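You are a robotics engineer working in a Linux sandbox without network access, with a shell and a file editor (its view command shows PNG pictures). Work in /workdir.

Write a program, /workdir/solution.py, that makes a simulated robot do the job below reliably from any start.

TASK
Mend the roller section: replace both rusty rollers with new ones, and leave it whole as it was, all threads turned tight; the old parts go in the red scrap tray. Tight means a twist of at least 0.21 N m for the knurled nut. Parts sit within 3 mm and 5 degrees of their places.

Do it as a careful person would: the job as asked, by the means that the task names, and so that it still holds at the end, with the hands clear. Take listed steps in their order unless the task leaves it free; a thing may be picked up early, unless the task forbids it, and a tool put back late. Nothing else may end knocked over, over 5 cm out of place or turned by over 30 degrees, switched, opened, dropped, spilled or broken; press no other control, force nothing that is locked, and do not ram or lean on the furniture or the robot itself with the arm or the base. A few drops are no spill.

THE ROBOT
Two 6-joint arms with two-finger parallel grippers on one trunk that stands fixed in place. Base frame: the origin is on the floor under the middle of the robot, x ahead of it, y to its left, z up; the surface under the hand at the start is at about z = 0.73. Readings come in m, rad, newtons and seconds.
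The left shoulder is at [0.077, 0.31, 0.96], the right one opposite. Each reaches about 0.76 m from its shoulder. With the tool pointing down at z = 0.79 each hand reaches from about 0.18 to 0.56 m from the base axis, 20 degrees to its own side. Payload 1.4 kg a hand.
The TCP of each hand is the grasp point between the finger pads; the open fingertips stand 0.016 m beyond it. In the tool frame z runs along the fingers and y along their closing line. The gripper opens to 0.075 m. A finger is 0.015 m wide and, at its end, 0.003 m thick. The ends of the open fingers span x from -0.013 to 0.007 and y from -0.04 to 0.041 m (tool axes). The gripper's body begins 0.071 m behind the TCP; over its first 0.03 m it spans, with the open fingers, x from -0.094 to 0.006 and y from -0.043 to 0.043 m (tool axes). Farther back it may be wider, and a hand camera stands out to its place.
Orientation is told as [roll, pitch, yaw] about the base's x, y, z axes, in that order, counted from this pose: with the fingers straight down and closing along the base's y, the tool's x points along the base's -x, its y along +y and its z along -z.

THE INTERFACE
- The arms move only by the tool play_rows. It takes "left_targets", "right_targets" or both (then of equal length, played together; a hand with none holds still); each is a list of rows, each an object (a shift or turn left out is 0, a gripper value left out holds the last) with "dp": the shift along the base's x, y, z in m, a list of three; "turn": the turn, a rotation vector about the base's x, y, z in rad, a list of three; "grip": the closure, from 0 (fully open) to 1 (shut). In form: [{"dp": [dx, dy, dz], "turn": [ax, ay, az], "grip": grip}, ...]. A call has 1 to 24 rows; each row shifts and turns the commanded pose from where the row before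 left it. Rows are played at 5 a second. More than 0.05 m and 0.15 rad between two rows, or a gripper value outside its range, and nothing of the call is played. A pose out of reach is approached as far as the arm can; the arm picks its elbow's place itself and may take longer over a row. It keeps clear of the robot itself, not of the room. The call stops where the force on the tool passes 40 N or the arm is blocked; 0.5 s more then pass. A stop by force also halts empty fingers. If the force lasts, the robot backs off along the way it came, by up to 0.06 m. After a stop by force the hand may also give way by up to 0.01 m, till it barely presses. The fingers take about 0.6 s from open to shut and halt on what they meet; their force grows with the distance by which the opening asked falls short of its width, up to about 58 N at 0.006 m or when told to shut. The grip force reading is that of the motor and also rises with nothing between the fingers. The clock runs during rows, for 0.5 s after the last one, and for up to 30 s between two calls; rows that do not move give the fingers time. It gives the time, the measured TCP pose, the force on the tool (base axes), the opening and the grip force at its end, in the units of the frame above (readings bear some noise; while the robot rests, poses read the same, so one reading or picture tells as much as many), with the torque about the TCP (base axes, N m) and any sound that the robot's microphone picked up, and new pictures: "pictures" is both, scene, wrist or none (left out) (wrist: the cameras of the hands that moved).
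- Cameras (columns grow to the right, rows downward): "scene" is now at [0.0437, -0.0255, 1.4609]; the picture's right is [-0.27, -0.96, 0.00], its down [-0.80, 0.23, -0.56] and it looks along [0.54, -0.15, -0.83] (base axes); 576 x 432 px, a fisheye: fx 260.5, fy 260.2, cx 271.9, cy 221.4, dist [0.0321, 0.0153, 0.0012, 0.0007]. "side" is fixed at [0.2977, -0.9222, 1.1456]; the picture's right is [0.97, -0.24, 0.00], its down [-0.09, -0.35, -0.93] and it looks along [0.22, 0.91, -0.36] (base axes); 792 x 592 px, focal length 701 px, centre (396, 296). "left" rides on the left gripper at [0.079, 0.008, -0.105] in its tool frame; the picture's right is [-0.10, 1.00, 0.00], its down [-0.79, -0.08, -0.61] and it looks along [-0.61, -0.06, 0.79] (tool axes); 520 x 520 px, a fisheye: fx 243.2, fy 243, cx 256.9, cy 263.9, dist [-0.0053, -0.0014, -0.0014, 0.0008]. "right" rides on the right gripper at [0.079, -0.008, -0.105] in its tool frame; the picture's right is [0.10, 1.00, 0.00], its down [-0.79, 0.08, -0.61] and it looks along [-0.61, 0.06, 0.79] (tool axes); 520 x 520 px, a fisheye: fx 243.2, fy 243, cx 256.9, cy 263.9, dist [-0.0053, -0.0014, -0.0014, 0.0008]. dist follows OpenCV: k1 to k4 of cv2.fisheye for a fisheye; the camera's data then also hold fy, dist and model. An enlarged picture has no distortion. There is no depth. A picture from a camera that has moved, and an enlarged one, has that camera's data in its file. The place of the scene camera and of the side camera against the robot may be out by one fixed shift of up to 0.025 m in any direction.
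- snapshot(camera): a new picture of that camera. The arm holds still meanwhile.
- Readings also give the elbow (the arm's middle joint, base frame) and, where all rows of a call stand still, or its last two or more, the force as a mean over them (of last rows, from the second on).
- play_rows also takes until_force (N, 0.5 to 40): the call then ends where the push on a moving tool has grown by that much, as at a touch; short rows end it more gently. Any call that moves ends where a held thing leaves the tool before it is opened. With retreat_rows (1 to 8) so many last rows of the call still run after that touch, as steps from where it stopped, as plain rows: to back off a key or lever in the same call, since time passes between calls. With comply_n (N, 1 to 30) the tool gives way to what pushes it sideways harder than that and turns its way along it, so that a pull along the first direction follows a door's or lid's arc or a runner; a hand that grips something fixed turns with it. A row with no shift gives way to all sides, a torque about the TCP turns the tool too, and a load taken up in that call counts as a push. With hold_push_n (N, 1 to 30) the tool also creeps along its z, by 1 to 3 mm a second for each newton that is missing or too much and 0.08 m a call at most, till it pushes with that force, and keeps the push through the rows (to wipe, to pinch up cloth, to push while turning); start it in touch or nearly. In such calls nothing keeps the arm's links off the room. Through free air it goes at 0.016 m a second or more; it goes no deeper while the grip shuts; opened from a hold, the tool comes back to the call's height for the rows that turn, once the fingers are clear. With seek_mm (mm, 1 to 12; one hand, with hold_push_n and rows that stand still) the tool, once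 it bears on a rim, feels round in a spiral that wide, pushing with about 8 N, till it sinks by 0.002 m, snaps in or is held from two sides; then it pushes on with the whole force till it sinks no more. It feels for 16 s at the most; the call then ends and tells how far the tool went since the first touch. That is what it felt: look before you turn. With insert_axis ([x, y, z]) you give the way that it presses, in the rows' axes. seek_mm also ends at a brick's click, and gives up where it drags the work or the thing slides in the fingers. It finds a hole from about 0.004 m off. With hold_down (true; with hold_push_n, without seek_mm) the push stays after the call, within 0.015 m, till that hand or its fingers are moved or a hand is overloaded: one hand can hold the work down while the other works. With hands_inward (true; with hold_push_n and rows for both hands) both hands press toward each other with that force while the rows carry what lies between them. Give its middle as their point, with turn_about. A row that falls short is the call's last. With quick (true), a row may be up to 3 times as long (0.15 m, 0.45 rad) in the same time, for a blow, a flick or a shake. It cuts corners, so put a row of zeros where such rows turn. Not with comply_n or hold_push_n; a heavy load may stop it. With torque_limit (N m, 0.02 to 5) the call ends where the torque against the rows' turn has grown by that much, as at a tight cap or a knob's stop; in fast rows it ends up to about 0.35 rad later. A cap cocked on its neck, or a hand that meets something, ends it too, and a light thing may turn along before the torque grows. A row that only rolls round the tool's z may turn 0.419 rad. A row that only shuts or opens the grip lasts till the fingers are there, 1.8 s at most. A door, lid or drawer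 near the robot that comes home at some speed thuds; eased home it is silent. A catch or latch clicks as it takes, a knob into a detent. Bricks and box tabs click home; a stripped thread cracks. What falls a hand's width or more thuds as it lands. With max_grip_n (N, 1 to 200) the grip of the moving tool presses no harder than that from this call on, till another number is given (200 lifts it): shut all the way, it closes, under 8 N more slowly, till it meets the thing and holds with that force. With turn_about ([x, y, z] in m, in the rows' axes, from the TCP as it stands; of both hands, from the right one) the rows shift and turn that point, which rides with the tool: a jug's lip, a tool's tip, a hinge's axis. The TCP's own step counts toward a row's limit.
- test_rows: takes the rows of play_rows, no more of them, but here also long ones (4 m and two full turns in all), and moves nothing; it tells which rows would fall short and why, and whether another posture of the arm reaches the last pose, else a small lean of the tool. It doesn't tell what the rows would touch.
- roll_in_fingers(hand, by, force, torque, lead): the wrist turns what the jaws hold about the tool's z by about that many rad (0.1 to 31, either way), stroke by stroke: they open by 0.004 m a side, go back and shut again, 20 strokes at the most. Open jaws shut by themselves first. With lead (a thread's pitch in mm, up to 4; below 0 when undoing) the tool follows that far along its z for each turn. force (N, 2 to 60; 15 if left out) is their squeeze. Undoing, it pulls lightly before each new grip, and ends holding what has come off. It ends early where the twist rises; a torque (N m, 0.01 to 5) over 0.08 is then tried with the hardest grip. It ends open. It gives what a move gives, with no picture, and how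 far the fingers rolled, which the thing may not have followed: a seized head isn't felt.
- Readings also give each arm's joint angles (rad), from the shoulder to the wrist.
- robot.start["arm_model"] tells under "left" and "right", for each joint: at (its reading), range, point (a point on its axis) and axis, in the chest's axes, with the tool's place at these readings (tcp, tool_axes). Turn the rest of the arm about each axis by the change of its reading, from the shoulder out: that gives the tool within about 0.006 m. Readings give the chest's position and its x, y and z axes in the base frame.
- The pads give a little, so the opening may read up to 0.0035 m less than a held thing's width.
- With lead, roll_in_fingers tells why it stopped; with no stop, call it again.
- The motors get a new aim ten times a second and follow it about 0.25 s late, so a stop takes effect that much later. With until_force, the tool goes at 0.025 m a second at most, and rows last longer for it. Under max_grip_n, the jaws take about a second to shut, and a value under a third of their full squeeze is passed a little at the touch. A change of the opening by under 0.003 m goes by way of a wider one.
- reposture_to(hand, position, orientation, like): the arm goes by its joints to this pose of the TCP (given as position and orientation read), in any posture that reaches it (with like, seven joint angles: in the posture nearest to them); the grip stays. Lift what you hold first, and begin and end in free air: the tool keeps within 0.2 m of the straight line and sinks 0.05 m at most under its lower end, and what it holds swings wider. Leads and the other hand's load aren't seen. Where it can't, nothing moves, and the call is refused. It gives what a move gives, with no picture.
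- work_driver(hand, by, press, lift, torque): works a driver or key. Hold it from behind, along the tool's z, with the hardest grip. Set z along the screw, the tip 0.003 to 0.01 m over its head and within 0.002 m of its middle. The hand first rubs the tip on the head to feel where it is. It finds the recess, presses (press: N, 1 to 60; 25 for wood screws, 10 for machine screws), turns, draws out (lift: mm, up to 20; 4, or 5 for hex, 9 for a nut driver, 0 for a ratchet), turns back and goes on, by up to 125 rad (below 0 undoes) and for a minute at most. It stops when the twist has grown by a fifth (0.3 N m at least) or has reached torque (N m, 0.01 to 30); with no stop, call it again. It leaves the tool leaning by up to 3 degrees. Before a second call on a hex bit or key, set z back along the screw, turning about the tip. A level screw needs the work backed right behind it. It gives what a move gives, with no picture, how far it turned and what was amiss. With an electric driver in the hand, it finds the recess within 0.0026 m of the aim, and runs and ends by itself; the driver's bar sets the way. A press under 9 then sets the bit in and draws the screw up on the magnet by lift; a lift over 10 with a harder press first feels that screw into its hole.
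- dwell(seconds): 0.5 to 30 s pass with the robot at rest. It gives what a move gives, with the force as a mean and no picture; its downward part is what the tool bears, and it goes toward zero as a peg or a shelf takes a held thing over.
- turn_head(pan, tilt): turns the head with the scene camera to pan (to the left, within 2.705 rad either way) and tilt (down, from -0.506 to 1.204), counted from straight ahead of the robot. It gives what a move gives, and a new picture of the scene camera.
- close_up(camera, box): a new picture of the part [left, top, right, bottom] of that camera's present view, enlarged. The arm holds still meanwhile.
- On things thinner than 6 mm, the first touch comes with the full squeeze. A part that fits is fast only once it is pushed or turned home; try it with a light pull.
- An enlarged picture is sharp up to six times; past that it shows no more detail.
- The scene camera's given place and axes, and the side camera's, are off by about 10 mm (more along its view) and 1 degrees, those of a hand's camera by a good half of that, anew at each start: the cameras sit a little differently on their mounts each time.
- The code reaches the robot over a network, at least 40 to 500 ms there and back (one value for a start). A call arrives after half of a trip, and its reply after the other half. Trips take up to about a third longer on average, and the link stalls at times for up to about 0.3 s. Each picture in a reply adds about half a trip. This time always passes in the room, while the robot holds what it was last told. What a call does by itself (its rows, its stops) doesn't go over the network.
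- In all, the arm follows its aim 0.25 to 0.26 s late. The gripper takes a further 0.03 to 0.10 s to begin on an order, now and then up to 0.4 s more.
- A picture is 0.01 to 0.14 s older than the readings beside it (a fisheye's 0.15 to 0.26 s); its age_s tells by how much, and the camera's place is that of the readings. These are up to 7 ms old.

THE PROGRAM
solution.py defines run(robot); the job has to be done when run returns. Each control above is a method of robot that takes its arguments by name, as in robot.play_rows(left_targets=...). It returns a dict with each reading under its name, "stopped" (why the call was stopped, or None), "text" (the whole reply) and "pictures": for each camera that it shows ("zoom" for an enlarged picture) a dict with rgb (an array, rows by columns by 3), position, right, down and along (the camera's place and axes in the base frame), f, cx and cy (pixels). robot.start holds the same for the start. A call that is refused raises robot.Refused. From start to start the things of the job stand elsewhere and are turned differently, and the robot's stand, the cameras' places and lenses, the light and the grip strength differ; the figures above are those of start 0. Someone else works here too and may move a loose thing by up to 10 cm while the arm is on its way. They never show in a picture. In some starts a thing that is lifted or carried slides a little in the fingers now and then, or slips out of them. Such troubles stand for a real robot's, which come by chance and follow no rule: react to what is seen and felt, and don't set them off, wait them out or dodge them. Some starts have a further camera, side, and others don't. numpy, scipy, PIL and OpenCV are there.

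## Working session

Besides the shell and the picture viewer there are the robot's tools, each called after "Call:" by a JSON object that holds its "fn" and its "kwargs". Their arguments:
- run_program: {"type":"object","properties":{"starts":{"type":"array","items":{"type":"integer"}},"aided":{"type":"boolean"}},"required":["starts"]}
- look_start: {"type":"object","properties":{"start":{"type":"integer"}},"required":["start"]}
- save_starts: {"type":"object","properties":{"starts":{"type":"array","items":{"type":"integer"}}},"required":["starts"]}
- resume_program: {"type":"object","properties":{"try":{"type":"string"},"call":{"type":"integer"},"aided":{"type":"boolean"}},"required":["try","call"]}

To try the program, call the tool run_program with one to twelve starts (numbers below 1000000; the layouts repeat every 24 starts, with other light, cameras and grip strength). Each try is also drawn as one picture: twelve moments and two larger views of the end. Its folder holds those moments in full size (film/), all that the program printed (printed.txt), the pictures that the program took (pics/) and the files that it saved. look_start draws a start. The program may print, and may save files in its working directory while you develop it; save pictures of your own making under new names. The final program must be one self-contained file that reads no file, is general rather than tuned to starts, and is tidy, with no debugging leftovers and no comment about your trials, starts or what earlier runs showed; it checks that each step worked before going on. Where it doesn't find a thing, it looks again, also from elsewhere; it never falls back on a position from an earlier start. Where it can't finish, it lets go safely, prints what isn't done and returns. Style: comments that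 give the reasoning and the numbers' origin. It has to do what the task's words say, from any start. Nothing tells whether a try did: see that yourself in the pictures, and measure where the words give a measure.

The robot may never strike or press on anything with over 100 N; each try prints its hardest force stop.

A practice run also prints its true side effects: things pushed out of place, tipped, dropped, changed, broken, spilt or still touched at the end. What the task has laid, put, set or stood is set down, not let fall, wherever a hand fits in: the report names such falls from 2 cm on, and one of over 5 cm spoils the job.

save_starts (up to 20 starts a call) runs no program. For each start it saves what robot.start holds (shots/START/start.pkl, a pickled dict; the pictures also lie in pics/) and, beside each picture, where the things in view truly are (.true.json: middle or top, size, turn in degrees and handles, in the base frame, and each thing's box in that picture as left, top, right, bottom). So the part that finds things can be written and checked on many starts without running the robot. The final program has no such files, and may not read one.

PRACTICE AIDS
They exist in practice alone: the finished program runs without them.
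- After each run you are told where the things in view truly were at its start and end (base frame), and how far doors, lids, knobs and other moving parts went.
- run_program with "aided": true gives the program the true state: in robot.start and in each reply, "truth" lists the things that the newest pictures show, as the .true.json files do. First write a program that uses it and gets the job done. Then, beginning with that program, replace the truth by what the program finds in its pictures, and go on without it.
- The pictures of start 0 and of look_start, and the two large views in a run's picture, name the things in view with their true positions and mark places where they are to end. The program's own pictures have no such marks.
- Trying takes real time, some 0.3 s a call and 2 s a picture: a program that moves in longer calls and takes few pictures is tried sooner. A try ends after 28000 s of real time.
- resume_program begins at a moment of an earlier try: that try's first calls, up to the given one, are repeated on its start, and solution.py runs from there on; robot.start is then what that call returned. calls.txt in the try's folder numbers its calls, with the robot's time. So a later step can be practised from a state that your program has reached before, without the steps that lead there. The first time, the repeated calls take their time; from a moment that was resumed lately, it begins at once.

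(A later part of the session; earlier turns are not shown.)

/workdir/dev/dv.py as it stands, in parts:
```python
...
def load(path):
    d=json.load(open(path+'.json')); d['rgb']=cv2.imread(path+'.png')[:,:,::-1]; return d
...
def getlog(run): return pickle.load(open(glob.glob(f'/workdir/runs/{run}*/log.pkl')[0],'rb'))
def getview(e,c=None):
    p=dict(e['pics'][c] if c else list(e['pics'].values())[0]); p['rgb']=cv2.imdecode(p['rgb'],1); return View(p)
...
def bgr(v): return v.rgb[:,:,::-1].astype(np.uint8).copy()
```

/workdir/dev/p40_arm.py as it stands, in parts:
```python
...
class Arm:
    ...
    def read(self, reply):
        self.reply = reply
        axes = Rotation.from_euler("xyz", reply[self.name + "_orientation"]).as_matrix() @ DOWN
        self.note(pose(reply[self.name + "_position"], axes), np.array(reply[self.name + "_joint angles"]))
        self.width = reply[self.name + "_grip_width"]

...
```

```bash
cd /workdir; ls; ls dev runs; wc -l dev/*.py; cat dev/mk.sh
```

```text
dev
pics
runs
shots
solution.py
start0
tmp
dev:
base0.py
dv.py
e1.py
e2.py
e3.py
e4.py
kin0.py
mk.sh
p10_geom.py
p15_parts.py
p20_fit.py
p30_kin.py
p40_arm.py
x_base.py
x_log.py

runs:
003_start0
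004_start1
005_start1
006_start1
007_start1
008_start1
008_start17
   37 dev/base0.py
   33 dev/dv.py
   20 dev/e1.py
   16 dev/e2.py
   22 dev/e3.py
   72 dev/e4.py
   54 dev/kin0.py
  193 dev/p10_geom.py
   41 dev/p15_parts.py
  170 dev/p20_fit.py
   46 dev/p30_kin.py
  244 dev/p40_arm.py
   48 dev/x_base.py
   29 dev/x_log.py
 1025 total
#!/bin/bash
cd /workdir; cat dev/p10_geom.py dev/p20_fit.py dev/p15_parts.py dev/p30_kin.py dev/p40_arm.py dev/x_log.py "$@" > solution.py; date
```

```bash
cd /workdir; cat dev/p10_geom.py dev/p15_parts.py
```

```text
import cv2
import numpy as np
from scipy.spatial import ConvexHull
from scipy.spatial.transform import Rotation

X, Y, Z = np.eye(3)


def rot(vector):
    return Rotation.from_rotvec(vector).as_matrix()


def rotvec(matrix):
    return Rotation.from_matrix(matrix).as_rotvec()


def pose(position=(0, 0, 0), axes=None):
    """A rigid placement as a 4 x 4 matrix."""
    T = np.eye(4)
    T[:3, 3] = position
    if axes is not None:
        T[:3, :3] = axes
    return T


def inv(T):
    return pose(-T[:3, :3].T @ T[:3, 3], T[:3, :3].T)


def apply(T, points):
    return np.asarray(points) @ T[:3, :3].T + T[:3, 3]


def unit(v):
    return v / np.maximum(np.linalg.norm(v, axis=-1, keepdims=True), 1e-12)


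def moved(T, twist, about=None):
    """T shifted by twist[:3] and turned by twist[3:] about a point (its own origin if none is given)."""
    about = T[:3, 3] if about is None else np.asarray(about)
    R = rot(twist[3:])
    return pose(about + twist[:3] + R @ (T[:3, 3] - about), R @ T[:3, :3])


def between(A, B):
    """The twist that takes A to B."""
    return np.r_[B[:3, 3] - A[:3, 3], rotvec(B[:3, :3] @ A[:3, :3].T)]


def wrap(angle, period=2 * np.pi):
    return (angle + period / 2) % period - period / 2


def heading(v):
    return np.arctan2(v[1], v[0])


class View:
    """A picture with its lens. T places the camera in the base frame."""

    def __init__(self, picture):
        self.rgb = np.asarray(picture["rgb"], np.float32)
        axes = np.column_stack([picture[k] for k in ("right", "down", "along")])
        self.T = pose(picture["position"], Rotation.from_matrix(axes).as_matrix())
        self.f = np.array([picture["f"], picture.get("fy", picture["f"])], float)
        self.c = np.array([picture["cx"], picture["cy"]], float)
        self.dist = np.asarray(picture["dist"], float) if picture.get("model") == "fisheye" else None

    def bend(self, angle):
        a2 = angle * angle
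        k = self.dist
        return angle * (1 + a2 * (k[0] + a2 * (k[1] + a2 * (k[2] + a2 * k[3]))))

    def project(self, points):
        p = (np.asarray(points) - self.T[:3, 3]) @ self.T[:3, :3]
        if self.dist is None:
            return p[..., :2] / np.maximum(p[..., 2:], 1e-6) * self.f + self.c
        r = np.maximum(np.hypot(p[..., 0], p[..., 1]), 1e-9)
        return p[..., :2] * (self.bend(np.arctan2(r, p[..., 2])) / r)[..., None] * self.f + self.c

    def rays(self, pixels):
        m = (np.asarray(pixels, float) - self.c) / self.f
        if self.dist is None:
            return unit(np.concatenate([m, np.ones_like(m[..., :1])], -1)) @ self.T[:3, :3].T
        r = np.maximum(np.linalg.norm(m, axis=-1, keepdims=True), 1e-9)
        angle = r.copy()
        for _ in range(6):
            angle *= r / self.bend(angle)
        return np.concatenate([m / r * np.sin(angle), np.cos(angle)], -1) @ self.T[:3, :3].T

    def on_level(self, pixels, z):
        d = self.rays(pixels)
        return self.T[:3, 3] + d * ((z - self.T[2, 3]) / d[..., 2:])

    def shows(self, pixels, margin=3):
        h, w = self.rgb.shape[:2]
        u, v = pixels[..., 0], pixels[..., 1]
        inside = (u > margin) & (u < w - 1 - margin) & (v > margin) & (v < h - 1 - margin)
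        if self.dist is not None:
            # The picture's round border lies about half its width from the centre.
            inside &= np.linalg.norm(pixels - self.c, axis=-1) < 0.505 * w - margin
        return inside

    def sample(self, pixels, image=None):
        """Colours at an n x m x 2 array of places."""
        return cv2.remap(self.rgb if image is None else image, pixels.astype(np.float32), None, cv2.INTER_LINEAR,
                         borderMode=cv2.BORDER_REPLICATE)


class Block:
    """A convex solid, given by its corners."""

    def __init__(self, corners, stuff, traced=True):
        self.corners = np.asarray(corners, float)
        self.stuff, self.traced = stuff, traced
        planes = ConvexHull(self.corners).equations
        self.planes = planes[np.unique(planes.round(5), axis=0, return_index=True)[1]]
        on = np.abs(self.corners @ self.planes[:, :3].T + self.planes[:, 3]) < 1e-6
        self.edges = [(i, j, on[i] & on[j]) for i in range(len(on)) for j in range(i) if (on[i] & on[j]).sum() > 1]

    def hit(self, eye, rays):
        height = self.planes[:, :3] @ eye + self.planes[:, 3]
        slope = rays @ self.planes[:, :3].T
        t = -height / np.where(np.abs(slope) < 1e-12, 1e-12, slope)
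        enter = np.where(slope < 0, t, -np.inf).max(1)
        leave = np.where(slope < 0, np.inf, t).min(1)
        return np.where((enter < leave) & (enter > 0), enter, np.inf)

    def outline(self, eye, pitch):
        """Pieces of the edges that face the eye, as (points, tangents), one point for each `pitch` radians."""
        facing = self.planes[:, :3] @ eye + self.planes[:, 3] > 0
        return [stretch(self.corners[i], self.corners[j], eye, pitch) for i, j, faces in self.edges
                if (faces & facing).any()]


class Drum:
    """A round solid from a to b."""

    def __init__(self, a, b, radius, stuff, traced=True):
        self.a, self.b, self.radius = np.asarray(a, float), np.asarray(b, float), radius
        self.stuff, self.traced = stuff, traced
        self.length = np.linalg.norm(self.b - self.a)
        self.axis = (self.b - self.a) / self.length

    def hit(self, eye, rays):
        e = eye - self.a
        e_along, r_along = e @ self.axis, rays @ self.axis
        e_across, r_across = e - e_along * self.axis, rays - r_along[:, None] * self.axis
        a = np.maximum((r_across ** 2).sum(1), 1e-12)
        b = r_across @ e_across
        square = b * b - a * (e_across @ e_across - self.radius ** 2)
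        root = np.sqrt(np.maximum(square, 0))
        r_along = np.where(np.abs(r_along) < 1e-12, 1e-12, r_along)
        t0, t1 = -e_along / r_along, (self.length - e_along) / r_along
        enter = np.maximum((-b - root) / a, np.minimum(t0, t1))
        leave = np.minimum((-b + root) / a, np.maximum(t0, t1))
        return np.where((square > 0) & (enter < leave) & (enter > 0), enter, np.inf)

    def outline(self, eye, pitch):
        e = eye - self.a
        across = e - (e @ self.axis) * self.axis
        e1 = unit(across + 1e-9)
        e2 = np.cross(self.axis, e1)
        pieces = []
        for end in (self.a, self.b):
            count = int(np.clip(2 * np.pi * self.radius / np.linalg.norm(eye - end) / pitch, 12, 160))
            angle = (np.arange(count)[:, None] + 0.5) * 2 * np.pi / count
            pieces.append((end + self.radius * (np.cos(angle) * e1 + np.sin(angle) * e2),
                           np.cos(angle) * e2 - np.sin(angle) * e1))
        cos = self.radius / max(np.linalg.norm(across), 1e-9)
        if cos < 1 and self.length > 0.001:
            for side in (-1, 1):
                out = self.radius * (cos * e1 + side * np.sqrt(1 - cos * cos) * e2)
                pieces.append(stretch(self.a + out, self.b + out, eye, pitch))
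        return pieces


def stretch(a, b, eye, pitch):
    angle = np.arccos(np.clip(unit(a - eye) @ unit(b - eye), -1, 1))
    count = max(1, int(angle / pitch))
    share = (np.arange(count)[:, None] + 0.5) / count
    return a + share * (b - a), np.tile(unit(b - a), (count, 1))


def box(xs, ys, zs, stuff, traced=True):
    return Block([(x, y, z) for x in xs for y in ys for z in zs], stuff, traced)


class Body:
    """Solids that move as one; T places them in the base frame."""

    def __init__(self, solids, T):
        self.solids, self.T = solids, T


TABLE_Z = 0.73
RAIL_U = 0.093
ROLLER_V = (-0.105, -0.035, 0.035, 0.105)
ROLLER_Z = 0.044
PIN_V = 0.145


def rails():
    solids = []
    for u in (-RAIL_U, RAIL_U):
        solids.append(box((u - 0.008, u + 0.008), (-0.16, 0.16), (0.0, 0.05), STEEL))
    return solids


def bar():
    return [box((-0.008, 0.008), (-0.16, 0.16), (-0.009, 0.009), YELLOW)] + [
        Drum((0, v, 0.008), (0, v, 0.0091), 0.0033, HOLE) for v in (-PIN_V, 0, PIN_V)]


def nut():
    return [Drum((0, 0, 0.007), (0, 0, 0.021), 0.015, DARK), Drum((0, 0, 0), (0, 0, 0.007), 0.0075, DARK, False)]


def roller(rusty):
    return [Drum((-0.078, 0, 0), (0.078, 0, 0), 0.02, RUST if rusty else STEEL),
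            Drum((-0.082, 0, 0), (0.082, 0, 0), 0.0195, DARK if rusty else BLUE),
            Drum((-0.1, 0, 0), (0.1, 0, 0), 0.004, STEEL)]


def hand(width):
    """Fingers and gripper body in the tool frame. A finger is a wedge with these cross sections: z, its two
    bounds in x, and its thickness."""
    sections = [(0.016, -0.008, 0.0047, 0.0031), (-0.0135, -0.0293, 0.0063, 0.0071), (-0.05, -0.0525, 0.0073, 0.0211)]
    solids = [box((-0.096, 0.008), (-0.045 - width / 4, 0.045 + width / 4), (-0.2, -0.0502), HAND, False)]
    for side in (-1, 1):
        for pair in zip(sections, sections[1:]):
            solids.append(Block([(x, side * (width / 2 + y), z) for z, x0, x1, thick in pair
                                 for x in (x0, x1) for y in (0.0004, thick)], HAND))
    return solids
```

```bash
cd /workdir; cat dev/p20_fit.py dev/p30_kin.py
```

```text
# Typical colours of what the cameras see. Only their hue tells one edge from another, since light and exposure
# vary; "dark" things are told by brightness, and bare steel mirrors anything, so it only has to differ.
TABLE, YELLOW, RUST, BLUE, STEEL, DARK, RED, HOLE, HAND = range(9)
COLOURS = np.array([(105, 150, 135), (230, 215, 80), (150, 85, 60), (40, 80, 170), (150, 152, 152), (40, 42, 48),
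                    (200, 45, 45), (60, 50, 20), (35, 35, 33)], float)


def edge_colour(a, b):
    """The direction in colour space of a step from stuff a to stuff b; zero where any step will do."""
    step = COLOURS[b] - COLOURS[a]
    dark = {a, b} & {DARK, HOLE, HAND}
    if dark and not {a, b} & {BLUE, RUST}:
        return unit(step)
    if {a, b} <= {TABLE, STEEL}:
        return np.zeros(3)
    return unit(step - step.mean())


EDGE_COLOURS = np.array([[edge_colour(a, b) for b in range(9)] for a in range(9)])


def cast(eye, rays, bodies):
    """For each ray: the distance to the first solid, its stuff, and the index of its body (-1 for the table)."""
    depth = np.full(len(rays), np.inf)
    stuff = np.full(len(rays), TABLE)
    owner = np.full(len(rays), -1)
    for index, body in enumerate(bodies):
        local_eye, local_rays = apply(inv(body.T), eye), rays @ body.T[:3, :3]
        for solid in body.solids:
            t = solid.hit(local_eye, local_rays)
            nearer = t < depth
            depth[nearer], stuff[nearer], owner[nearer] = t[nearer], solid.stuff, index
    return depth, stuff, owner


class Outline:
    """Points on those edges of the `traced` bodies that a view should show, and how they move in the picture
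    when the bodies move by a twist about the point `about`."""

    def __init__(self, view, traced, others, about, spacing=3.5):
        eye = view.T[:3, 3]
        points, tangents = [], []
        for body in traced:
            local_eye = apply(inv(body.T), eye)
            for solid in body.solids:
                if solid.traced:
                    for p, t in solid.outline(local_eye, spacing / view.f[0]):
                        points.append(apply(body.T, p))
                        tangents.append(t @ body.T[:3, :3].T)
        points, tangents = np.vstack(points), np.vstack(tangents)
        keep = view.shows(view.project(points), 5) & ((points - eye) @ view.T[:3, 2] > 0.01)
        points, tangents = points[keep], tangents[keep]
        pixels = view.project(points)
        along = unit(view.project(points + 1e-5 * tangents) - pixels)
        normals = np.column_stack([-along[:, 1], along[:, 0]])
        n = len(points)
        rays = np.vstack([unit(points - eye), view.rays(pixels - 1.5 * normals), view.rays(pixels + 1.5 * normals)])
        depth, stuff, owner = cast(eye, rays, list(traced) + list(others))
        reach = np.linalg.norm(points - eye, axis=1)
        before, after = stuff[n:2 * n], stuff[2 * n:]
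        keep = depth[:n] > reach - 0.0006
        for side in (slice(n, 2 * n), slice(2 * n, None)):
            keep &= (owner[side] < len(traced)) | (depth[side] > reach - 0.002)
        # Within one stuff only a step in depth on bright steel gives an edge that can be counted on.
        gap = np.abs(np.minimum(depth[n:2 * n], 9) - np.minimum(depth[2 * n:], 9))
        keep &= (before != after) | ((before == STEEL) & (gap > 0.008))
        keep &= ~(np.isin(before, (DARK, HAND)) & np.isin(after, (DARK, HAND)))
        self.points, self.pixels, self.normals = points[keep], pixels[keep], normals[keep]
        self.stuffs = np.column_stack([before, after])[keep]
        self.colours = EDGE_COLOURS[before[keep], after[keep]]
        self.free = ~self.colours.any(1)
        steps = [np.broadcast_to(a, self.points.shape) for a in (X, Y, Z)]
        steps += [np.cross(a, self.points - about) for a in (X, Y, Z)]
        self.flow = np.stack([(view.project(self.points + 1e-5 * s) - self.pixels) / 1e-5 for s in steps], -1)

    def __len__(self):
        return len(self.points)

    def strength(self, gradient):
        """How much a colour gradient (n x m x 3) looks like the edge expected at each point."""
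        size = np.linalg.norm(gradient, axis=-1)
        agree = np.einsum("nmc,nc->nm", gradient, self.colours)
        return np.where(self.free[:, None], 0.5 * size, np.maximum(agree, 0)), size


def search(view, outline, root, rng):
    """The best of many twists drawn from a prior (`root` is a square root of its covariance). The picture is
    blurred at first and sharpened as the draws close in on the best ones."""
    pick = np.linspace(0, len(outline) - 1, min(len(outline), 260)).astype(int)
    pixels, normals, flow = outline.pixels[pick], outline.normals[pick], outline.flow[pick] @ root
    colours, free = outline.colours[pick], outline.free[pick]
    spread = np.sqrt((flow ** 2).sum((1, 2)).mean())
    draws = rng.normal(size=(1500, root.shape[1]))
    draws[0] = 0
    blur = np.clip(spread / 4, 1.0, 6.0)
    width = 1.0
    for _ in range(5):
        image = cv2.GaussianBlur(view.rgb, (0, 0), blur)
        places = pixels[:, None] + np.einsum("nik,hk->nhi", flow, draws)
        offset = (blur + 0.5) * normals[:, None]
        step = view.sample(places + offset, image) - view.sample(places - offset, image)
        value = np.where(free[:, None], 0.3 * np.linalg.norm(step, axis=-1), np.einsum("nhc,nc->nh", step, colours))
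        score = np.tanh(value / 35).mean(0) - 0.004 * (draws ** 2).sum(1)
        best = draws[np.argsort(-score)[:20]]
        width *= 0.5
        draws = np.vstack([best, best[rng.integers(0, 20, 500)] + width * rng.normal(size=(500, root.shape[1]))])
        blur = max(1.0, 0.65 * blur)
    return root @ best[0]


def match(view, outline, reach):
    """Offsets along the normals to the nearest good edges, and weights (zero where there is none)."""
    offsets = np.arange(-reach - 1.5, reach + 1.6, 0.5)
    along = np.column_stack([outline.normals[:, 1], -outline.normals[:, 0]])
    line = outline.pixels[:, None] + offsets[None, :, None] * outline.normals[:, None]
    profile = sum(view.sample(line + side * along[:, None]) for side in (-1, 0, 1)) / 3
    strength, size = outline.strength((profile[:, 4:] - profile[:, :-4]) / 2)
    offsets = offsets[2:-2]
    peak = (size[:, 1:-1] >= size[:, :-2]) & (size[:, 1:-1] > size[:, 2:])
    merit = peak * np.tanh(strength[:, 1:-1] / 12) * np.exp(-0.5 * (offsets[1:-1] / (0.7 * reach)) ** 2)
    k = merit.argmax(1) + 1
    rows = np.arange(len(k))
    low, mid, high = size[rows, k - 1], size[rows, k], size[rows, k + 1]
    found = offsets[k] + 0.25 * (low - high) / np.minimum(low - 2 * mid + high, -1e-6)
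    weight = np.tanh(strength[rows, k] / 12) * (merit.max(1) > 0.12)
    return np.where(weight > 0, found, 0), weight


def fit(view, traced, others, about, root, wide=True):
    """Moves the `traced` bodies as one until their edges lie on those of the picture. Returns the motion, the
    share of the expected edges that were found there, and the information that the picture gave on the twist.
    The bodies themselves are left as they were."""
    about = np.asarray(about, float)
    twist = np.zeros(6)

    def outline_at(twist):
        motion = moved(np.eye(4), twist, about)
        return Outline(view, [Body(b.solids, motion @ b.T) for b in traced], others, about + twist[:3])

    lost = np.eye(4), 0.0, np.zeros((6, 6))
    if wide:
        outline = outline_at(twist)
        if len(outline) < 12:
            return lost
        twist = search(view, outline, root, np.random.default_rng(0))
    state = np.linalg.lstsq(root, twist, rcond=None)[0]
    for reach in (5, 3, 2.5, 2):
        outline = outline_at(twist)
        if len(outline) < 12:
            return lost
        found, weight = match(view, outline, reach)
        slopes = np.einsum("ni,nik->nk", outline.normals, outline.flow)
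        A = slopes @ root
        step = np.zeros(len(state))
        for scale in (reach / 2, reach / 3, reach / 4, reach / 5):
            # Neighbouring points err alike, so each counts as if it were good to 1.5 pixels only.
            w = weight / (1 + ((found - A @ step) / scale) ** 2) ** 2 / 1.5 ** 2
            step = np.linalg.solve((A.T * w) @ A + np.eye(len(state)), (A.T * w) @ found - state)
        state = state + step
        twist = root @ state
    near = np.abs(found - A @ step) < 1.0
    share = ((weight > 0.25) & near).mean()
    return moved(np.eye(4), twist, about), share, (slopes.T * w) @ slopes


def spread(shift, turn):
    """The root of a prior with these standard deviations along and about the base's axes (m, degrees)."""
    return np.diag(np.r_[np.broadcast_to(shift, 3), np.radians(np.broadcast_to(turn, 3))])


DOWN = np.diag([-1.0, 1.0, -1.0])


def tool_axes(yaw, lean=0.0):
    """The tool pointing down, leant so that its tip is ahead of the wrist, then turned about the vertical."""
    return rot(Z * yaw) @ rot(-Y * lean) @ DOWN


class Chain:
    """The joints of one arm, from robot.start["arm_model"]."""

    def __init__(self, model, chest):
        self.used = [i for i, (low, high) in enumerate(model["range"]) if high > low]
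        self.at, self.range, points, axes = (np.array(model[k], float)[self.used]
                                             for k in ("at", "range", "point", "axis"))
        self.points, self.axes = apply(chest, points), unit(axes) @ chest[:3, :3].T
        self.cross = np.array([np.cross(np.eye(3), a) for a in self.axes])
        self.tool = chest @ pose(model["tcp"], Rotation.from_matrix(np.transpose(model["tool_axes"])).as_matrix())

    def forward(self, q):
        """The tool's pose, its twist for each joint, and a point on each joint's axis."""
        angle = (q - self.at)[:, None, None]
        turns = np.eye(3) + np.sin(angle) * self.cross + (1 - np.cos(angle)) * (self.cross @ self.cross)
        R, t = np.eye(3), np.zeros(3)
        points, axes = np.empty((6, 3)), np.empty((6, 3))
        for i in range(6):
            points[i], axes[i] = R @ self.points[i] + t, R @ self.axes[i]
            R = R @ turns[i]
            t = points[i] - R @ self.points[i]
        T = pose(t, R) @ self.tool
        return T, np.vstack([np.cross(axes, T[:3, 3] - points).T, axes.T]), points

    def solve(self, T, q):
        """The joint angles next to q that give pose T, and by how much they miss it (m)."""
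        scale = np.array([1, 1, 1, 0.25, 0.25, 0.25])
        for _ in range(40):
            now, J, _ = self.forward(q)
            error = between(now, T) * scale
            if np.abs(error).max() < 2e-6:
                break
            J = J * scale[:, None]
            step = np.linalg.solve(J.T @ J + 2e-5 * np.eye(6), J.T @ error)
            q = np.clip(q + step * min(1, 0.4 / np.abs(step).max()), *self.range.T)
        return q, np.linalg.norm(error)
```

```bash
cd /workdir; cat dev/p40_arm.py dev/x_log.py dev/e4.py dev/dv.py
```

```text
class Calibration:
    """Where a hand and its camera truly are, given the motors' angles: a Kalman filter over the joints' offsets,
    their sag under gravity and their slack, the camera's seat on its mount, the arm's place against the work,
    and a small rest that holds only near the last posture seen."""

    OFFSET, SAG, SLACK, MOUNT, BASE, REST = (slice(6 * i, 6 * i + 6) for i in range(6))
    REST_SIZE = np.r_[[0.0004] * 3, [0.0015] * 3]

    def __init__(self, chain, mount):
        self.chain, self.mount = chain, mount
        self.x = np.zeros(36)
        self.x[self.SLACK] = (0.0025, 0.0005, 0.0005, 0.001, 0.002, 0.0015)
        self.P = np.diag(np.r_[0.02, 0.02, 0.02, 0.03, 0.03, 0.03,
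                               0, 0.002, 0.002, 0.008, 0.008, 0,
                               0.001, 0.0005, 0.0005, 0.001, 0.001, 0.001,
                               0.007, 0.005, 0.007, 0.006, 0.006, 0.008,
                               0.012, 0.012, 0.003, 0.003, 0.003, 0.015, self.REST_SIZE] ** 2)
        self.seen_at = chain.at

    def gravity(self, q):
        """Rough joint torques (N m) from the links' weights; only their run over the postures matters."""
        T, J, points = self.chain.forward(q)
        places = np.array([points[0], points[1:3].mean(0), points[2:4].mean(0), points[4], points[5],
                           apply(T, (-0.044, 0, -0.1))])
        weights = np.array([0, 14, 10, 4.5, 4, 7])[:, None]
        moment = np.cumsum((weights * places)[::-1], 0)[::-1] - np.cumsum(weights[::-1], 0)[::-1] * points
        return (np.cross(moment, -Z) * J[3:].T).sum(1)

    def fading(self, q):
        return np.exp(-np.linalg.norm(q - self.seen_at) / 0.8)

    def joint_error(self, q, side):
        return self.x[self.OFFSET] + self.x[self.SAG] * self.gravity(q) - self.x[self.SLACK] * side

    def tool(self, q, side):
        """`side` tells for each joint which way (-1 to 1) its motor has taken up the slack."""
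        T = self.chain.forward(q + self.joint_error(q, side))[0]
        return moved(moved(T, self.x[self.BASE], self.chain.points[0]), self.x[self.REST] * self.fading(q))

    def camera_seat(self):
        return moved(self.mount, self.x[self.MOUNT])

    def slopes(self, q, side):
        """How the camera's twist about its own centre depends on the filter's state."""
        T = self.tool(q, side)
        eye = apply(T, self.camera_seat()[:3, 3])

        def carried(pivot):
            A = np.eye(6)
            A[:3, 3:] = np.cross(np.eye(3), eye - pivot).T
            return A

        J = carried(T[:3, 3]) @ self.chain.forward(q)[1]
        return np.hstack([J, J * self.gravity(q), -J * side, np.kron(np.eye(2), T[:3, :3]),
                          carried(self.chain.points[0]), carried(T[:3, 3])])

    def arrive(self, q):
        keep = np.ones(36)
        keep[self.REST] = self.fading(q)
        self.x, self.P = self.x * keep, self.P * np.outer(keep, keep)
        self.P[self.REST, self.REST] += np.diag(self.REST_SIZE ** 2) * (1.05 - keep[-1] ** 2)
        self.seen_at = q

    def doubt(self, q, side):
        H = self.slopes(q, side)
        return H @ self.P @ H.T

    def update(self, H, error, noise):
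        gain = self.P @ H.T @ np.linalg.inv(H @ self.P @ H.T + noise)
        self.x = self.x + gain @ error
        self.P = self.P - gain @ H @ self.P
        self.P = (self.P + self.P.T) / 2


class Stopped(Exception):
    """A move was ended by the robot."""


class Arm:
    """One arm, moved in true poses. Each joint follows its aim only once that leads by a dead band, and its link
    follows the motor only once the slack is taken up; both are added to the aim in the direction of travel."""

    STILL = np.array([0.001, 0.002, 0.002, 0.003, 0.003, 0.003])
    LATE = np.array([0, 0, 0, 0.12, 0.12, 0.12])

    def __init__(self, robot, name):
        self.robot, self.name = robot, name
        start = robot.start
        self.chain = Chain(start["arm_model"][name], pose(start["chest position"], np.transpose(start["chest axes"])))
        self.q, self.side = self.chain.at, np.zeros(6)
        self.cal = None
        self.read(start)
        self.cal = Calibration(self.chain, inv(self.chain.forward(self.q)[0]) @ View(start["pictures"][name]).T)
        self.aim = self.q.copy()
        # Dead bands in rad, toward smaller and toward larger angles; they are refined as the arm moves.
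        self.lead = np.array([-1, 1])[:, None] * np.array([0.0055, 0.02, 0.012, 0.014, 0.014, 0.015])
        self.sag = np.zeros(6)

    def read(self, reply):
        self.reply = reply
        axes = Rotation.from_euler("xyz", reply[self.name + "_orientation"]).as_matrix() @ DOWN
        self.note(pose(reply[self.name + "_position"], axes), np.array(reply[self.name + "_joint angles"]))
        self.width = reply[self.name + "_grip_width"]

    def note(self, T, angles=None):
        q = self.chain.solve(T, self.q if angles is None else angles[self.chain.used])[0]
        self.side = np.clip(self.side + (q - self.q) / 0.003, -1, 1)
        self.q = q

    @property
    def tool(self):
        return self.cal.tool(self.q, self.side)

    def body(self):
        return Body(hand(self.width), self.tool)

    def angles(self, T, seed=None):
        """Motor angles (slack centred) that put the tool at the true pose T, and by how much they miss it."""
        q = self.q if seed is None else seed
        for _ in range(3):
            q, miss = self.chain.solve(self.chain.forward(q)[0] @ inv(self.cal.tool(q, 0)) @ T, q)
        return q, miss

    def play(self, aims, grips=None, **options):
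        """Sends joint aims, one for each row, as steps of the tool's pose."""
        rows, T = [], self.chain.forward(self.aim)[0]
        for i, aim in enumerate(aims):
            T, before = self.chain.forward(aim)[0], T
            step = between(before, T)
            # A row may hold 0.05 m and 0.15 rad.
            parts = 1 + int(max(np.linalg.norm(step[:3]) / 0.049, np.linalg.norm(step[3:]) / 0.148))
            row = {"dp": (step[:3] / parts).tolist(), "turn": (step[3:] / parts).tolist()}
            rows += [row if grips is None else {**row, "grip": float(grips[i])}] * parts
        self.aim = aims[-1]
        for first in range(0, len(rows), 24):
            self.read(self.robot.play_rows(**{self.name + "_targets": rows[first:first + 24]}, **options))
            if self.reply["stopped"]:
                raise Stopped(self.reply["stopped"])

    def push(self, way):
        """What to add to the motor angles so that the links travel this way (-1, 0 or 1 for each joint)."""
        middle, half = self.lead.mean(0), (self.lead[1] - self.lead[0]) / 2
        return self.sag + middle + way * (half + self.slack)

    @property
    def slack(self):
        return np.abs(self.cal.x[Calibration.SLACK])

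    def aims_along(self, postures):
        """Aims that drag the links through these postures, and the way each joint went last."""
        aims, way = [], np.zeros(6)
        mark = before = self.q - self.slack * self.side
        for q in postures:
            moving = np.abs(q - mark) > self.STILL
            way, mark = np.where(moving, np.sign(q - mark), way), np.where(moving, q, mark)
            aims.append(q + self.push(way) + self.LATE * (q - before) / 0.2)
            before = q
        return aims, way

    def follow(self, postures, rest=4, grips=None, free=True, **options):
        """Runs through postures, one for each row. In free air, how far the joints that moved to the last then
        trail their aims corrects their dead bands."""
        postures = list(postures)
        start = self.q
        aims, way = self.aims_along(postures + postures[-1:] * rest)
        if grips is not None:
            grips = list(np.broadcast_to(grips, len(postures)))
            grips += grips[-1:] * rest
        self.play(aims, grips, **options)
        if free and rest > 2:
            run_up = np.abs(postures[-1] - ([start] + postures)[-4:][0])
            for j in np.flatnonzero((run_up > 0.008) & (way != 0)):
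                lead = self.lead[int(way[j] > 0)]
                lead[j] += 0.7 * np.clip(self.aim[j] - self.q[j] - self.sag[j] - lead[j], -0.012, 0.012)

    def line(self, A, B, q, speed):
        """Postures on the straight way from pose A to pose B, one for each row."""
        twist = between(A, B)
        count = int(max(1, np.ceil(np.linalg.norm(twist[:3]) / (0.2 * speed)), np.ceil(np.linalg.norm(twist[3:]) / 0.1)))
        postures = []
        for i in range(count):
            q = self.angles(moved(A, twist * (i + 1) / count), q)[0]
            postures.append(q)
        return postures

    def glide(self, T, speed=0.1, rest=4, grip=None, **options):
        self.follow(self.line(self.tool, T, self.q, speed), rest, grip, **options)

    def run_up(self, q):
        """A short way down to posture q on which every joint moves enough to slide evenly instead of jumping."""
        J = self.chain.forward(q)[1]
        back = np.linalg.solve(J.T @ J + 1e-4 * np.eye(6), J.T @ np.r_[0, 0, 0.008, 0, 0, 0])
        back[[0, 4, 5]] = 1e-6 * np.array([1, -np.sign(J[:3, 0] @ J[:3, 4]), 1])
        back = np.sign(back) * np.clip(np.abs(back), (0.009, 0.02, 0.02, 0.02, 0.02, 0.02), 0.05)
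        return [q + share * back for share in (1, 1, 1, 2 / 3, 1 / 3, 0)]

    def settle(self, T, within=0.0006, tries=4):
        """Comes down to T again and again until the tool is there."""
        for _ in range(tries):
            if np.linalg.norm(between(self.tool, T)[:3]) < within:
                return True
            self.follow(self.run_up(self.angles(T)[0]), rest=3)
            P('   settle',mm(between(T,self.tool)),np.round((self.aim-self.q)*1e3,1))
        return np.linalg.norm(between(self.tool, T)[:3]) < within

    def look(self, box=None):
        """A picture from this hand, placed where the camera is believed to be."""
        if box is None:
            view = View(self.robot.snapshot(camera=self.name)["pictures"][self.name])
        else:
            view = View(self.robot.close_up(camera=self.name, box=box)["pictures"]["zoom"])
        self.note(view.T @ inv(self.cal.mount))
        view.T = self.tool @ self.cal.camera_seat()
        return view

    def learn_mount(self, view):
        """The fingers show where the camera sits against them."""
        view.T = self.cal.camera_seat()
        tips = np.array([0, 0, 0.005])
        motion, share, _ = fit(view, [Body(hand(self.width), np.eye(4))], [], view.T[:3, 3], spread(0.006, 0.3))
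        if share > 0.6:
            H = np.zeros((3, 36))
            H[:, Calibration.MOUNT] = np.hstack([np.eye(3), np.cross(np.eye(3), tips - view.T[:3, 3]).T])
            self.cal.update(H, apply(inv(motion), tips) - tips, np.diag([0.0005, 0.0003, 0.0005]) ** 2)
        view.T = self.tool @ self.cal.camera_seat()
        return share

    def learn_pose(self, view, known, others=()):
        """Corrects the calibration by the edges of bodies whose places are known; False if they were not found."""
        cal = self.cal
        cal.arrive(self.q)
        loose = 4 * cal.doubt(self.q, self.side) + spread(0.0015, 0.4) ** 2
        eye = view.T[:3, 3]
        motion, share, information = fit(view, known, [self.body(), *others], eye, np.linalg.cholesky(loose))
        self.last = share, between(self.tool, inv(motion) @ self.tool)
        if share < 0.45:
            return False
        seen = inv(motion) @ view.T
        noise = np.linalg.inv(information + np.linalg.inv(loose)) + spread(0.0001, 0.03) ** 2
        cal.update(cal.slopes(self.q, self.side), between(view.T, seen), noise)
        view.T = self.tool @ cal.camera_seat()
        return True


import pickle
np.set_printoptions(precision=2,suppress=True,linewidth=170)
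OUT=open('out.txt','w')
LOG=[]
def P(*a): print('[%d]'%len(LOG),*a,file=OUT); OUT.flush()
def mm(t): return np.r_[t[:3]*1e3,np.degrees(t[3:])]
class Spy:
    def __init__(s,r): s._r=r; s.start=r.start; s.Refused=r.Refused; s.last=r.start; s.tag=''
    def __getattr__(s,name):
        def f(**k):
            r=getattr(s._r,name)(**k)
            if 'left_position' in r: s.last=r
            LOG.append(dict(n=len(LOG)+1,name=name,tag=s.tag,args=k,r={a:b for a,b in {**s.last,**r}.items() if a!='pictures'},pics={c:{a:(b if a!='rgb' else cv2.imencode('.png',b)[1]) for a,b in p.items()} for c,p in r.get('pictures',{}).items()}))
            return r
        return f
def TL(p,yaw,lean=0): return pose(p,tool_axes(np.radians(yaw),np.radians(lean)))
def whole(F):
    B=[Body(rails(),F)]
    for u in (-RAIL_U,RAIL_U):
        B+= [Body(bar(),F@pose((u,0,0.059))),Body(nut(),F@pose((u,0,0.068)))]
    for i,v in enumerate(ROLLER_V): B.append(Body(roller(i%2==1),F@pose((0,v,ROLLER_Z))))
    return B
def tr(r,name): return [(t['centre'],t['yaw'],t['tilt']) for t in r.get('truth',[]) if t['name']==name]
def run(robot):
    r=Spy(robot)
    try: main(r)
    finally: pickle.dump(dict(start={a:b for a,b in robot.start.items() if a!='pictures'},log=LOG),open('log.pkl','wb'))
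def main(r):
    A=Arm(r,'right'); Lf=Arm(r,'left')
    c=np.mean([t[0] for t in tr(r.start,'guide bar')],0)
    F=pose((c[0],c[1],0.73)); W=whole(F)
    Lf.glide(TL([0.2,0.55,0.98],40),speed=0.2)
    def see(tag,W=W):
        r.tag=tag; v=A.look(); ok=A.learn_pose(v,W); P(tag,ok,'%.2f'%A.last[0],mm(A.last[1])); return v
    def at(T,tag='',**k):
        A.glide(T,**k); P(tag,'glide err',mm(between(T,A.tool)))
    N=apply(F,(-RAIL_U,0,0.082))
    A.glide(TL(N+[0.06,0,0.09],0,10),rest=6)
    v=A.look(); P('mount',A.learn_mount(v),A.cal.x[18:24]*1e3); A.learn_pose(v,W); P(A.last[0],mm(A.last[1]))
    at(TL(N+[0,0,0.05],60,0)); see('a')
    at(TL(N+[0,0,0.04],-40,0)); see('b')
    A.settle(TL(N+[0,0,0.04],-40,0),within=0.0001,tries=5)
    C=pose((0.002,0,-0.009))
    def G(yaw,dz=0): return TL(N+[0,0,dz],yaw,0)@C
    at(G(-40),speed=0.03,grip=0.3); see('d')
    turned=0; y0,y1=-40,90
    def arc(a,b,z0,z1,q,step=15):
        n=int(np.ceil(abs(b-a)/step)); out=[]
        for i in range(1,n+1): q=A.angles(G(a+(b-a)*i/n,z0+(z1-z0)*i/n),q)[0]; out.append(q)
        return out
    def playq(aims,grips,**k):
        rows=[];T=A.chain.forward(A.aim)[0]
        for a,g in zip(aims,grips):
            T,b=A.chain.forward(a)[0],T; s=between(b,T); rows.append(dict(dp=s[:3].tolist(),turn=s[3:].tolist(),grip=g))
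        A.aim=aims[-1]; A.read(r.play_rows(right_targets=rows,quick=True,**k))
        if A.reply['stopped']: P('STOP',A.reply['stopped'],A.reply['text'][:200])
    for i in range(22):
        z0=min(turned/360*0.00125,0.008); z1=min((turned+y1-y0)/360*0.00125,0.008)
        r.tag='stroke'
        qs=[A.angles(G(y0,z0))[0]]*3
        if i==0:
            for d in (2,4,6,8,12):
                qq=qs+arc(y0,y0+d,0,0,A.q)*3; playq(A.aims_along(qq)[0],[0.72]*len(qq)); qs=[]
                P('break',d,mm(between(G(y0+d),A.tool)),A.reply['right_torque'],A.reply['right_gripper_force'],A.width)
        qs=qs+arc(y0+(12 if i==0 else 0),y1,z0,z1,A.q); qs+=qs[-1:]
        playq(A.aims_along(qs)[0],[0.65]*len(qs)); turned+=y1-y0
        P('turn',turned,mm(between(G(y1,z1),A.tool)),A.reply['right_torque'],A.reply['right_contact_force'],A.reply['right_gripper_force'],A.width,A.reply['time'])
        if turned>5.3*360:
            T=A.tool; A.glide(G(y1,z1+0.012),speed=0.03,rest=2,free=False); up=A.tool[2,3]-T[2,3]
            P('pull',up*1e3,A.reply['right_contact_force'],A.reply['stopped'])
            if up>0.006: break
            A.glide(G(y1,z1),rest=1,free=False)
        qs=qs[-1:]*2+arc(y1,y0,z1,z1,A.q); qs+=qs[-1:]
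        playq(A.aims_along(qs)[0],[0.3]*len(qs))
        P('   back',mm(between(G(y0,z1),A.tool)),A.width)
        if i%4==0 or turned>5*360: P(tr(r.snapshot(camera='right'),'knurled nut')[:1])
    at(G(20,0.04)); see('nut up',W[:2]+W[3:]); A.look([200,150,340,330]); P(tr(r.last,'knurled nut'))
    at(G(0,0.04)@pose((0,0,0),rot(Y*0.0))); 
    Pk=apply(F,(-0.02,-0.21,0.014))
    at(TL(Pk+[0,0,0.1],0)@C); at(TL(Pk+[0,0,0.004],0)@C,speed=0.05); at(TL(Pk+[0,0,-0.003],0)@C,speed=0.02,free=False)
    A.play([A.aim]*3,[0.3]*3); A.look([200,150,340,330]); at(TL(Pk+[0,0,0.11],0)@C); 
    W2=W[:2]+W[3:]
    at(TL(N+[0.03,0,0.03],0,35)); see('stud',W2); A.look([200,150,340,290])
    B=apply(F,(-RAIL_U,-0.07,0.059))
    B=apply(F,(-RAIL_U,0,0.059))
    at(TL(B+[0,0,0.06],90),grip=0.55); see('bar',W2); A.settle(TL(B+[0,0,0.05],90))
    at(TL(B+[0,0.002,0.010],90),speed=0.03); see('bar2',W2)
    A.play([A.aim]*4,[1]*4); P(A.width,A.reply['right_gripper_force']); A.look()
    at(TL(B+[0,0.002,0.03],90),speed=0.02,free=False); P(tr(r.snapshot(camera='right'),'guide bar'),A.reply['right_contact_force'])
    at(TL(B+[0,0.002,0.06],90),speed=0.02,free=False); P(tr(r.snapshot(camera='right'),'guide bar'),A.reply['right_contact_force'],(A.aim-A.q)*1e3)
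    r.tag='held'; A.look([180,140,360,320]); r.snapshot(camera='side')
    at(TL(B+[0,0.002,0.10],90),free=False)
    Pk=apply(F,(-0.15,0,0.009))
    at(TL(Pk+[0,0,0.15],90),free=False); at(TL(Pk+[0,0,0.02],90),free=False,speed=0.05);  at(TL(Pk+[0,0,0.008],90),free=False,speed=0.02)
    A.play([A.aim]*3,[0.55]*3); at(TL(Pk+[0,0,0.15],90),grip=0.55); P(tr(r.snapshot(camera='right'),'guide bar'))
    W3=W[:1]+W[3:]
    for tag,p,yaw,lean,boxes in [('v1',(-0.06,0,0.10),0,30,[[200,130,340,270],[90,120,230,260]]),('v2',(-0.093,-0.09,0.11),0,-20,[[200,100,340,240],[110,100,250,240]]),('v3',(-0.093,-0.10,0.10),90,25,[[200,120,340,260]])]:
        at(TL(apply(F,p),yaw,lean),grip=0); see(tag,W3)
        for bx in boxes: A.look(bx)
# development helpers (not part of the solution)
import sys, pickle, json, glob, os, time
_src=''.join(open(f).read() for f in ['/workdir/dev/p10_geom.py','/workdir/dev/p20_fit.py','/workdir/dev/p15_parts.py','/workdir/dev/p30_kin.py'])
exec(compile(_src,'lib','exec'))
np.set_printoptions(precision=2,suppress=True,linewidth=170)
def load(path):
    d=json.load(open(path+'.json')); d['rgb']=cv2.imread(path+'.png')[:,:,::-1]; return d
def overlay(view,traced,others=(),scale=2,crop=None):
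    im=cv2.resize(view.rgb[:,:,::-1].astype(np.uint8),None,fx=scale,fy=scale,interpolation=cv2.INTER_CUBIC)
    o=Outline(view,traced,others,np.zeros(3))
    f,w=match(view,o,2)
    for p,ff,ww in zip(o.pixels,f,w):
        q=(p+0.5)*scale-0.5
        cv2.circle(im,(int(q[0]*16),int(q[1]*16)),14,(0,255,0) if ww>0.25 and abs(ff)<1 else (255,0,255),-1,cv2.LINE_AA,4)
    if crop: im=im[crop[1]*scale:crop[3]*scale,crop[0]*scale:crop[2]*scale]
    return im
def mm(t): return np.r_[t[:3]*1e3,np.degrees(t[3:])]
def grid(ims,n):
    h=max(i.shape[0] for i in ims); w=max(i.shape[1] for i in ims)
    ims=[cv2.copyMakeBorder(i,0,h-i.shape[0],0,w-i.shape[1],0) for i in ims]
    while len(ims)%n: ims.append(np.zeros_like(ims[0]))
    return np.vstack([np.hstack(ims[i:i+n]) for i in range(0,len(ims),n)])
def getlog(run): return pickle.load(open(glob.glob(f'/workdir/runs/{run}*/log.pkl')[0],'rb'))
def getview(e,c=None):
    p=dict(e['pics'][c] if c else list(e['pics'].values())[0]); p['rgb']=cv2.imdecode(p['rgb'],1); return View(p)
def gettool(r,h): return pose(r[h+'_position'],Rotation.from_euler('xyz',r[h+'_orientation']).as_matrix()@DOWN)
def whole(F):
    B=[Body(rails(),F)]
    for u in (-RAIL_U,RAIL_U):
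        B+= [Body(bar(),F@pose((u,0,0.059))),Body(nut(),F@pose((u,0,0.068)))]
    for i,v in enumerate(ROLLER_V): B.append(Body(roller(i%2==1),F@pose((0,v,ROLLER_Z))))
    return B
def bgr(v): return v.rgb[:,:,::-1].astype(np.uint8).copy()
```

```bash
cd /workdir; cat > tmp/a.py <<'E'
exec(open('dev/dv.py').read())
L=getlog('008_start1/')['log'] if False else pickle.load(open('runs/008_start1/log.pkl','rb'))['log']
ims=[]
for e in L:
    if e['pics'] and e['n']>=60:
        v=getview(e); print(e['n'],e['name'],e['tag'],e['args'],v.rgb.shape)
        cv2.imwrite('tmp/r8_%d.png'%e['n'],bgr(v))
E
python3 tmp/a.py
```

```text
62 snapshot stroke {'camera': 'right'} (520, 520, 3)
66 snapshot nut up {'camera': 'right'} (520, 520, 3)
67 close_up nut up {'camera': 'right', 'box': [200, 150, 340, 330]} (520, 520, 3)
73 close_up nut up {'camera': 'right', 'box': [200, 150, 340, 330]} (520, 520, 3)
76 snapshot stud {'camera': 'right'} (520, 520, 3)
77 close_up stud {'camera': 'right', 'box': [200, 150, 340, 290]} (520, 520, 3)
79 snapshot bar {'camera': 'right'} (520, 520, 3)
83 snapshot bar2 {'camera': 'right'} (520, 520, 3)
85 snapshot bar2 {'camera': 'right'} (520, 520, 3)
87 snapshot bar2 {'camera': 'right'} (520, 520, 3)
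89 snapshot bar2 {'camera': 'right'} (520, 520, 3)
90 close_up held {'camera': 'right', 'box': [180, 140, 360, 320]} (520, 520, 3)
91 snapshot held {'camera': 'side'} (592, 792, 3)
98 snapshot held {'camera': 'right'} (520, 520, 3)
100 snapshot v1 {'camera': 'right'} (520, 520, 3)
101 close_up v1 {'camera': 'right', 'box': [200, 130, 340, 270]} (520, 520, 3)
102 close_up v1 {'camera': 'right', 'box': [90, 120, 230, 260]} (520, 520, 3)
104 snapshot v2 {'camera': 'right'} (520, 520, 3)
105 close_up v2 {'camera': 'right', 'box': [200, 100, 340, 240]} (520, 520, 3)
106 close_up v2 {'camera': 'right', 'box': [110, 100, 250, 240]} (520, 520, 3)
108 snapshot v3 {'camera': 'right'} (520, 520, 3)
109 close_up v3 {'camera': 'right', 'box': [200, 120, 340, 260]} (520, 520, 3)
```

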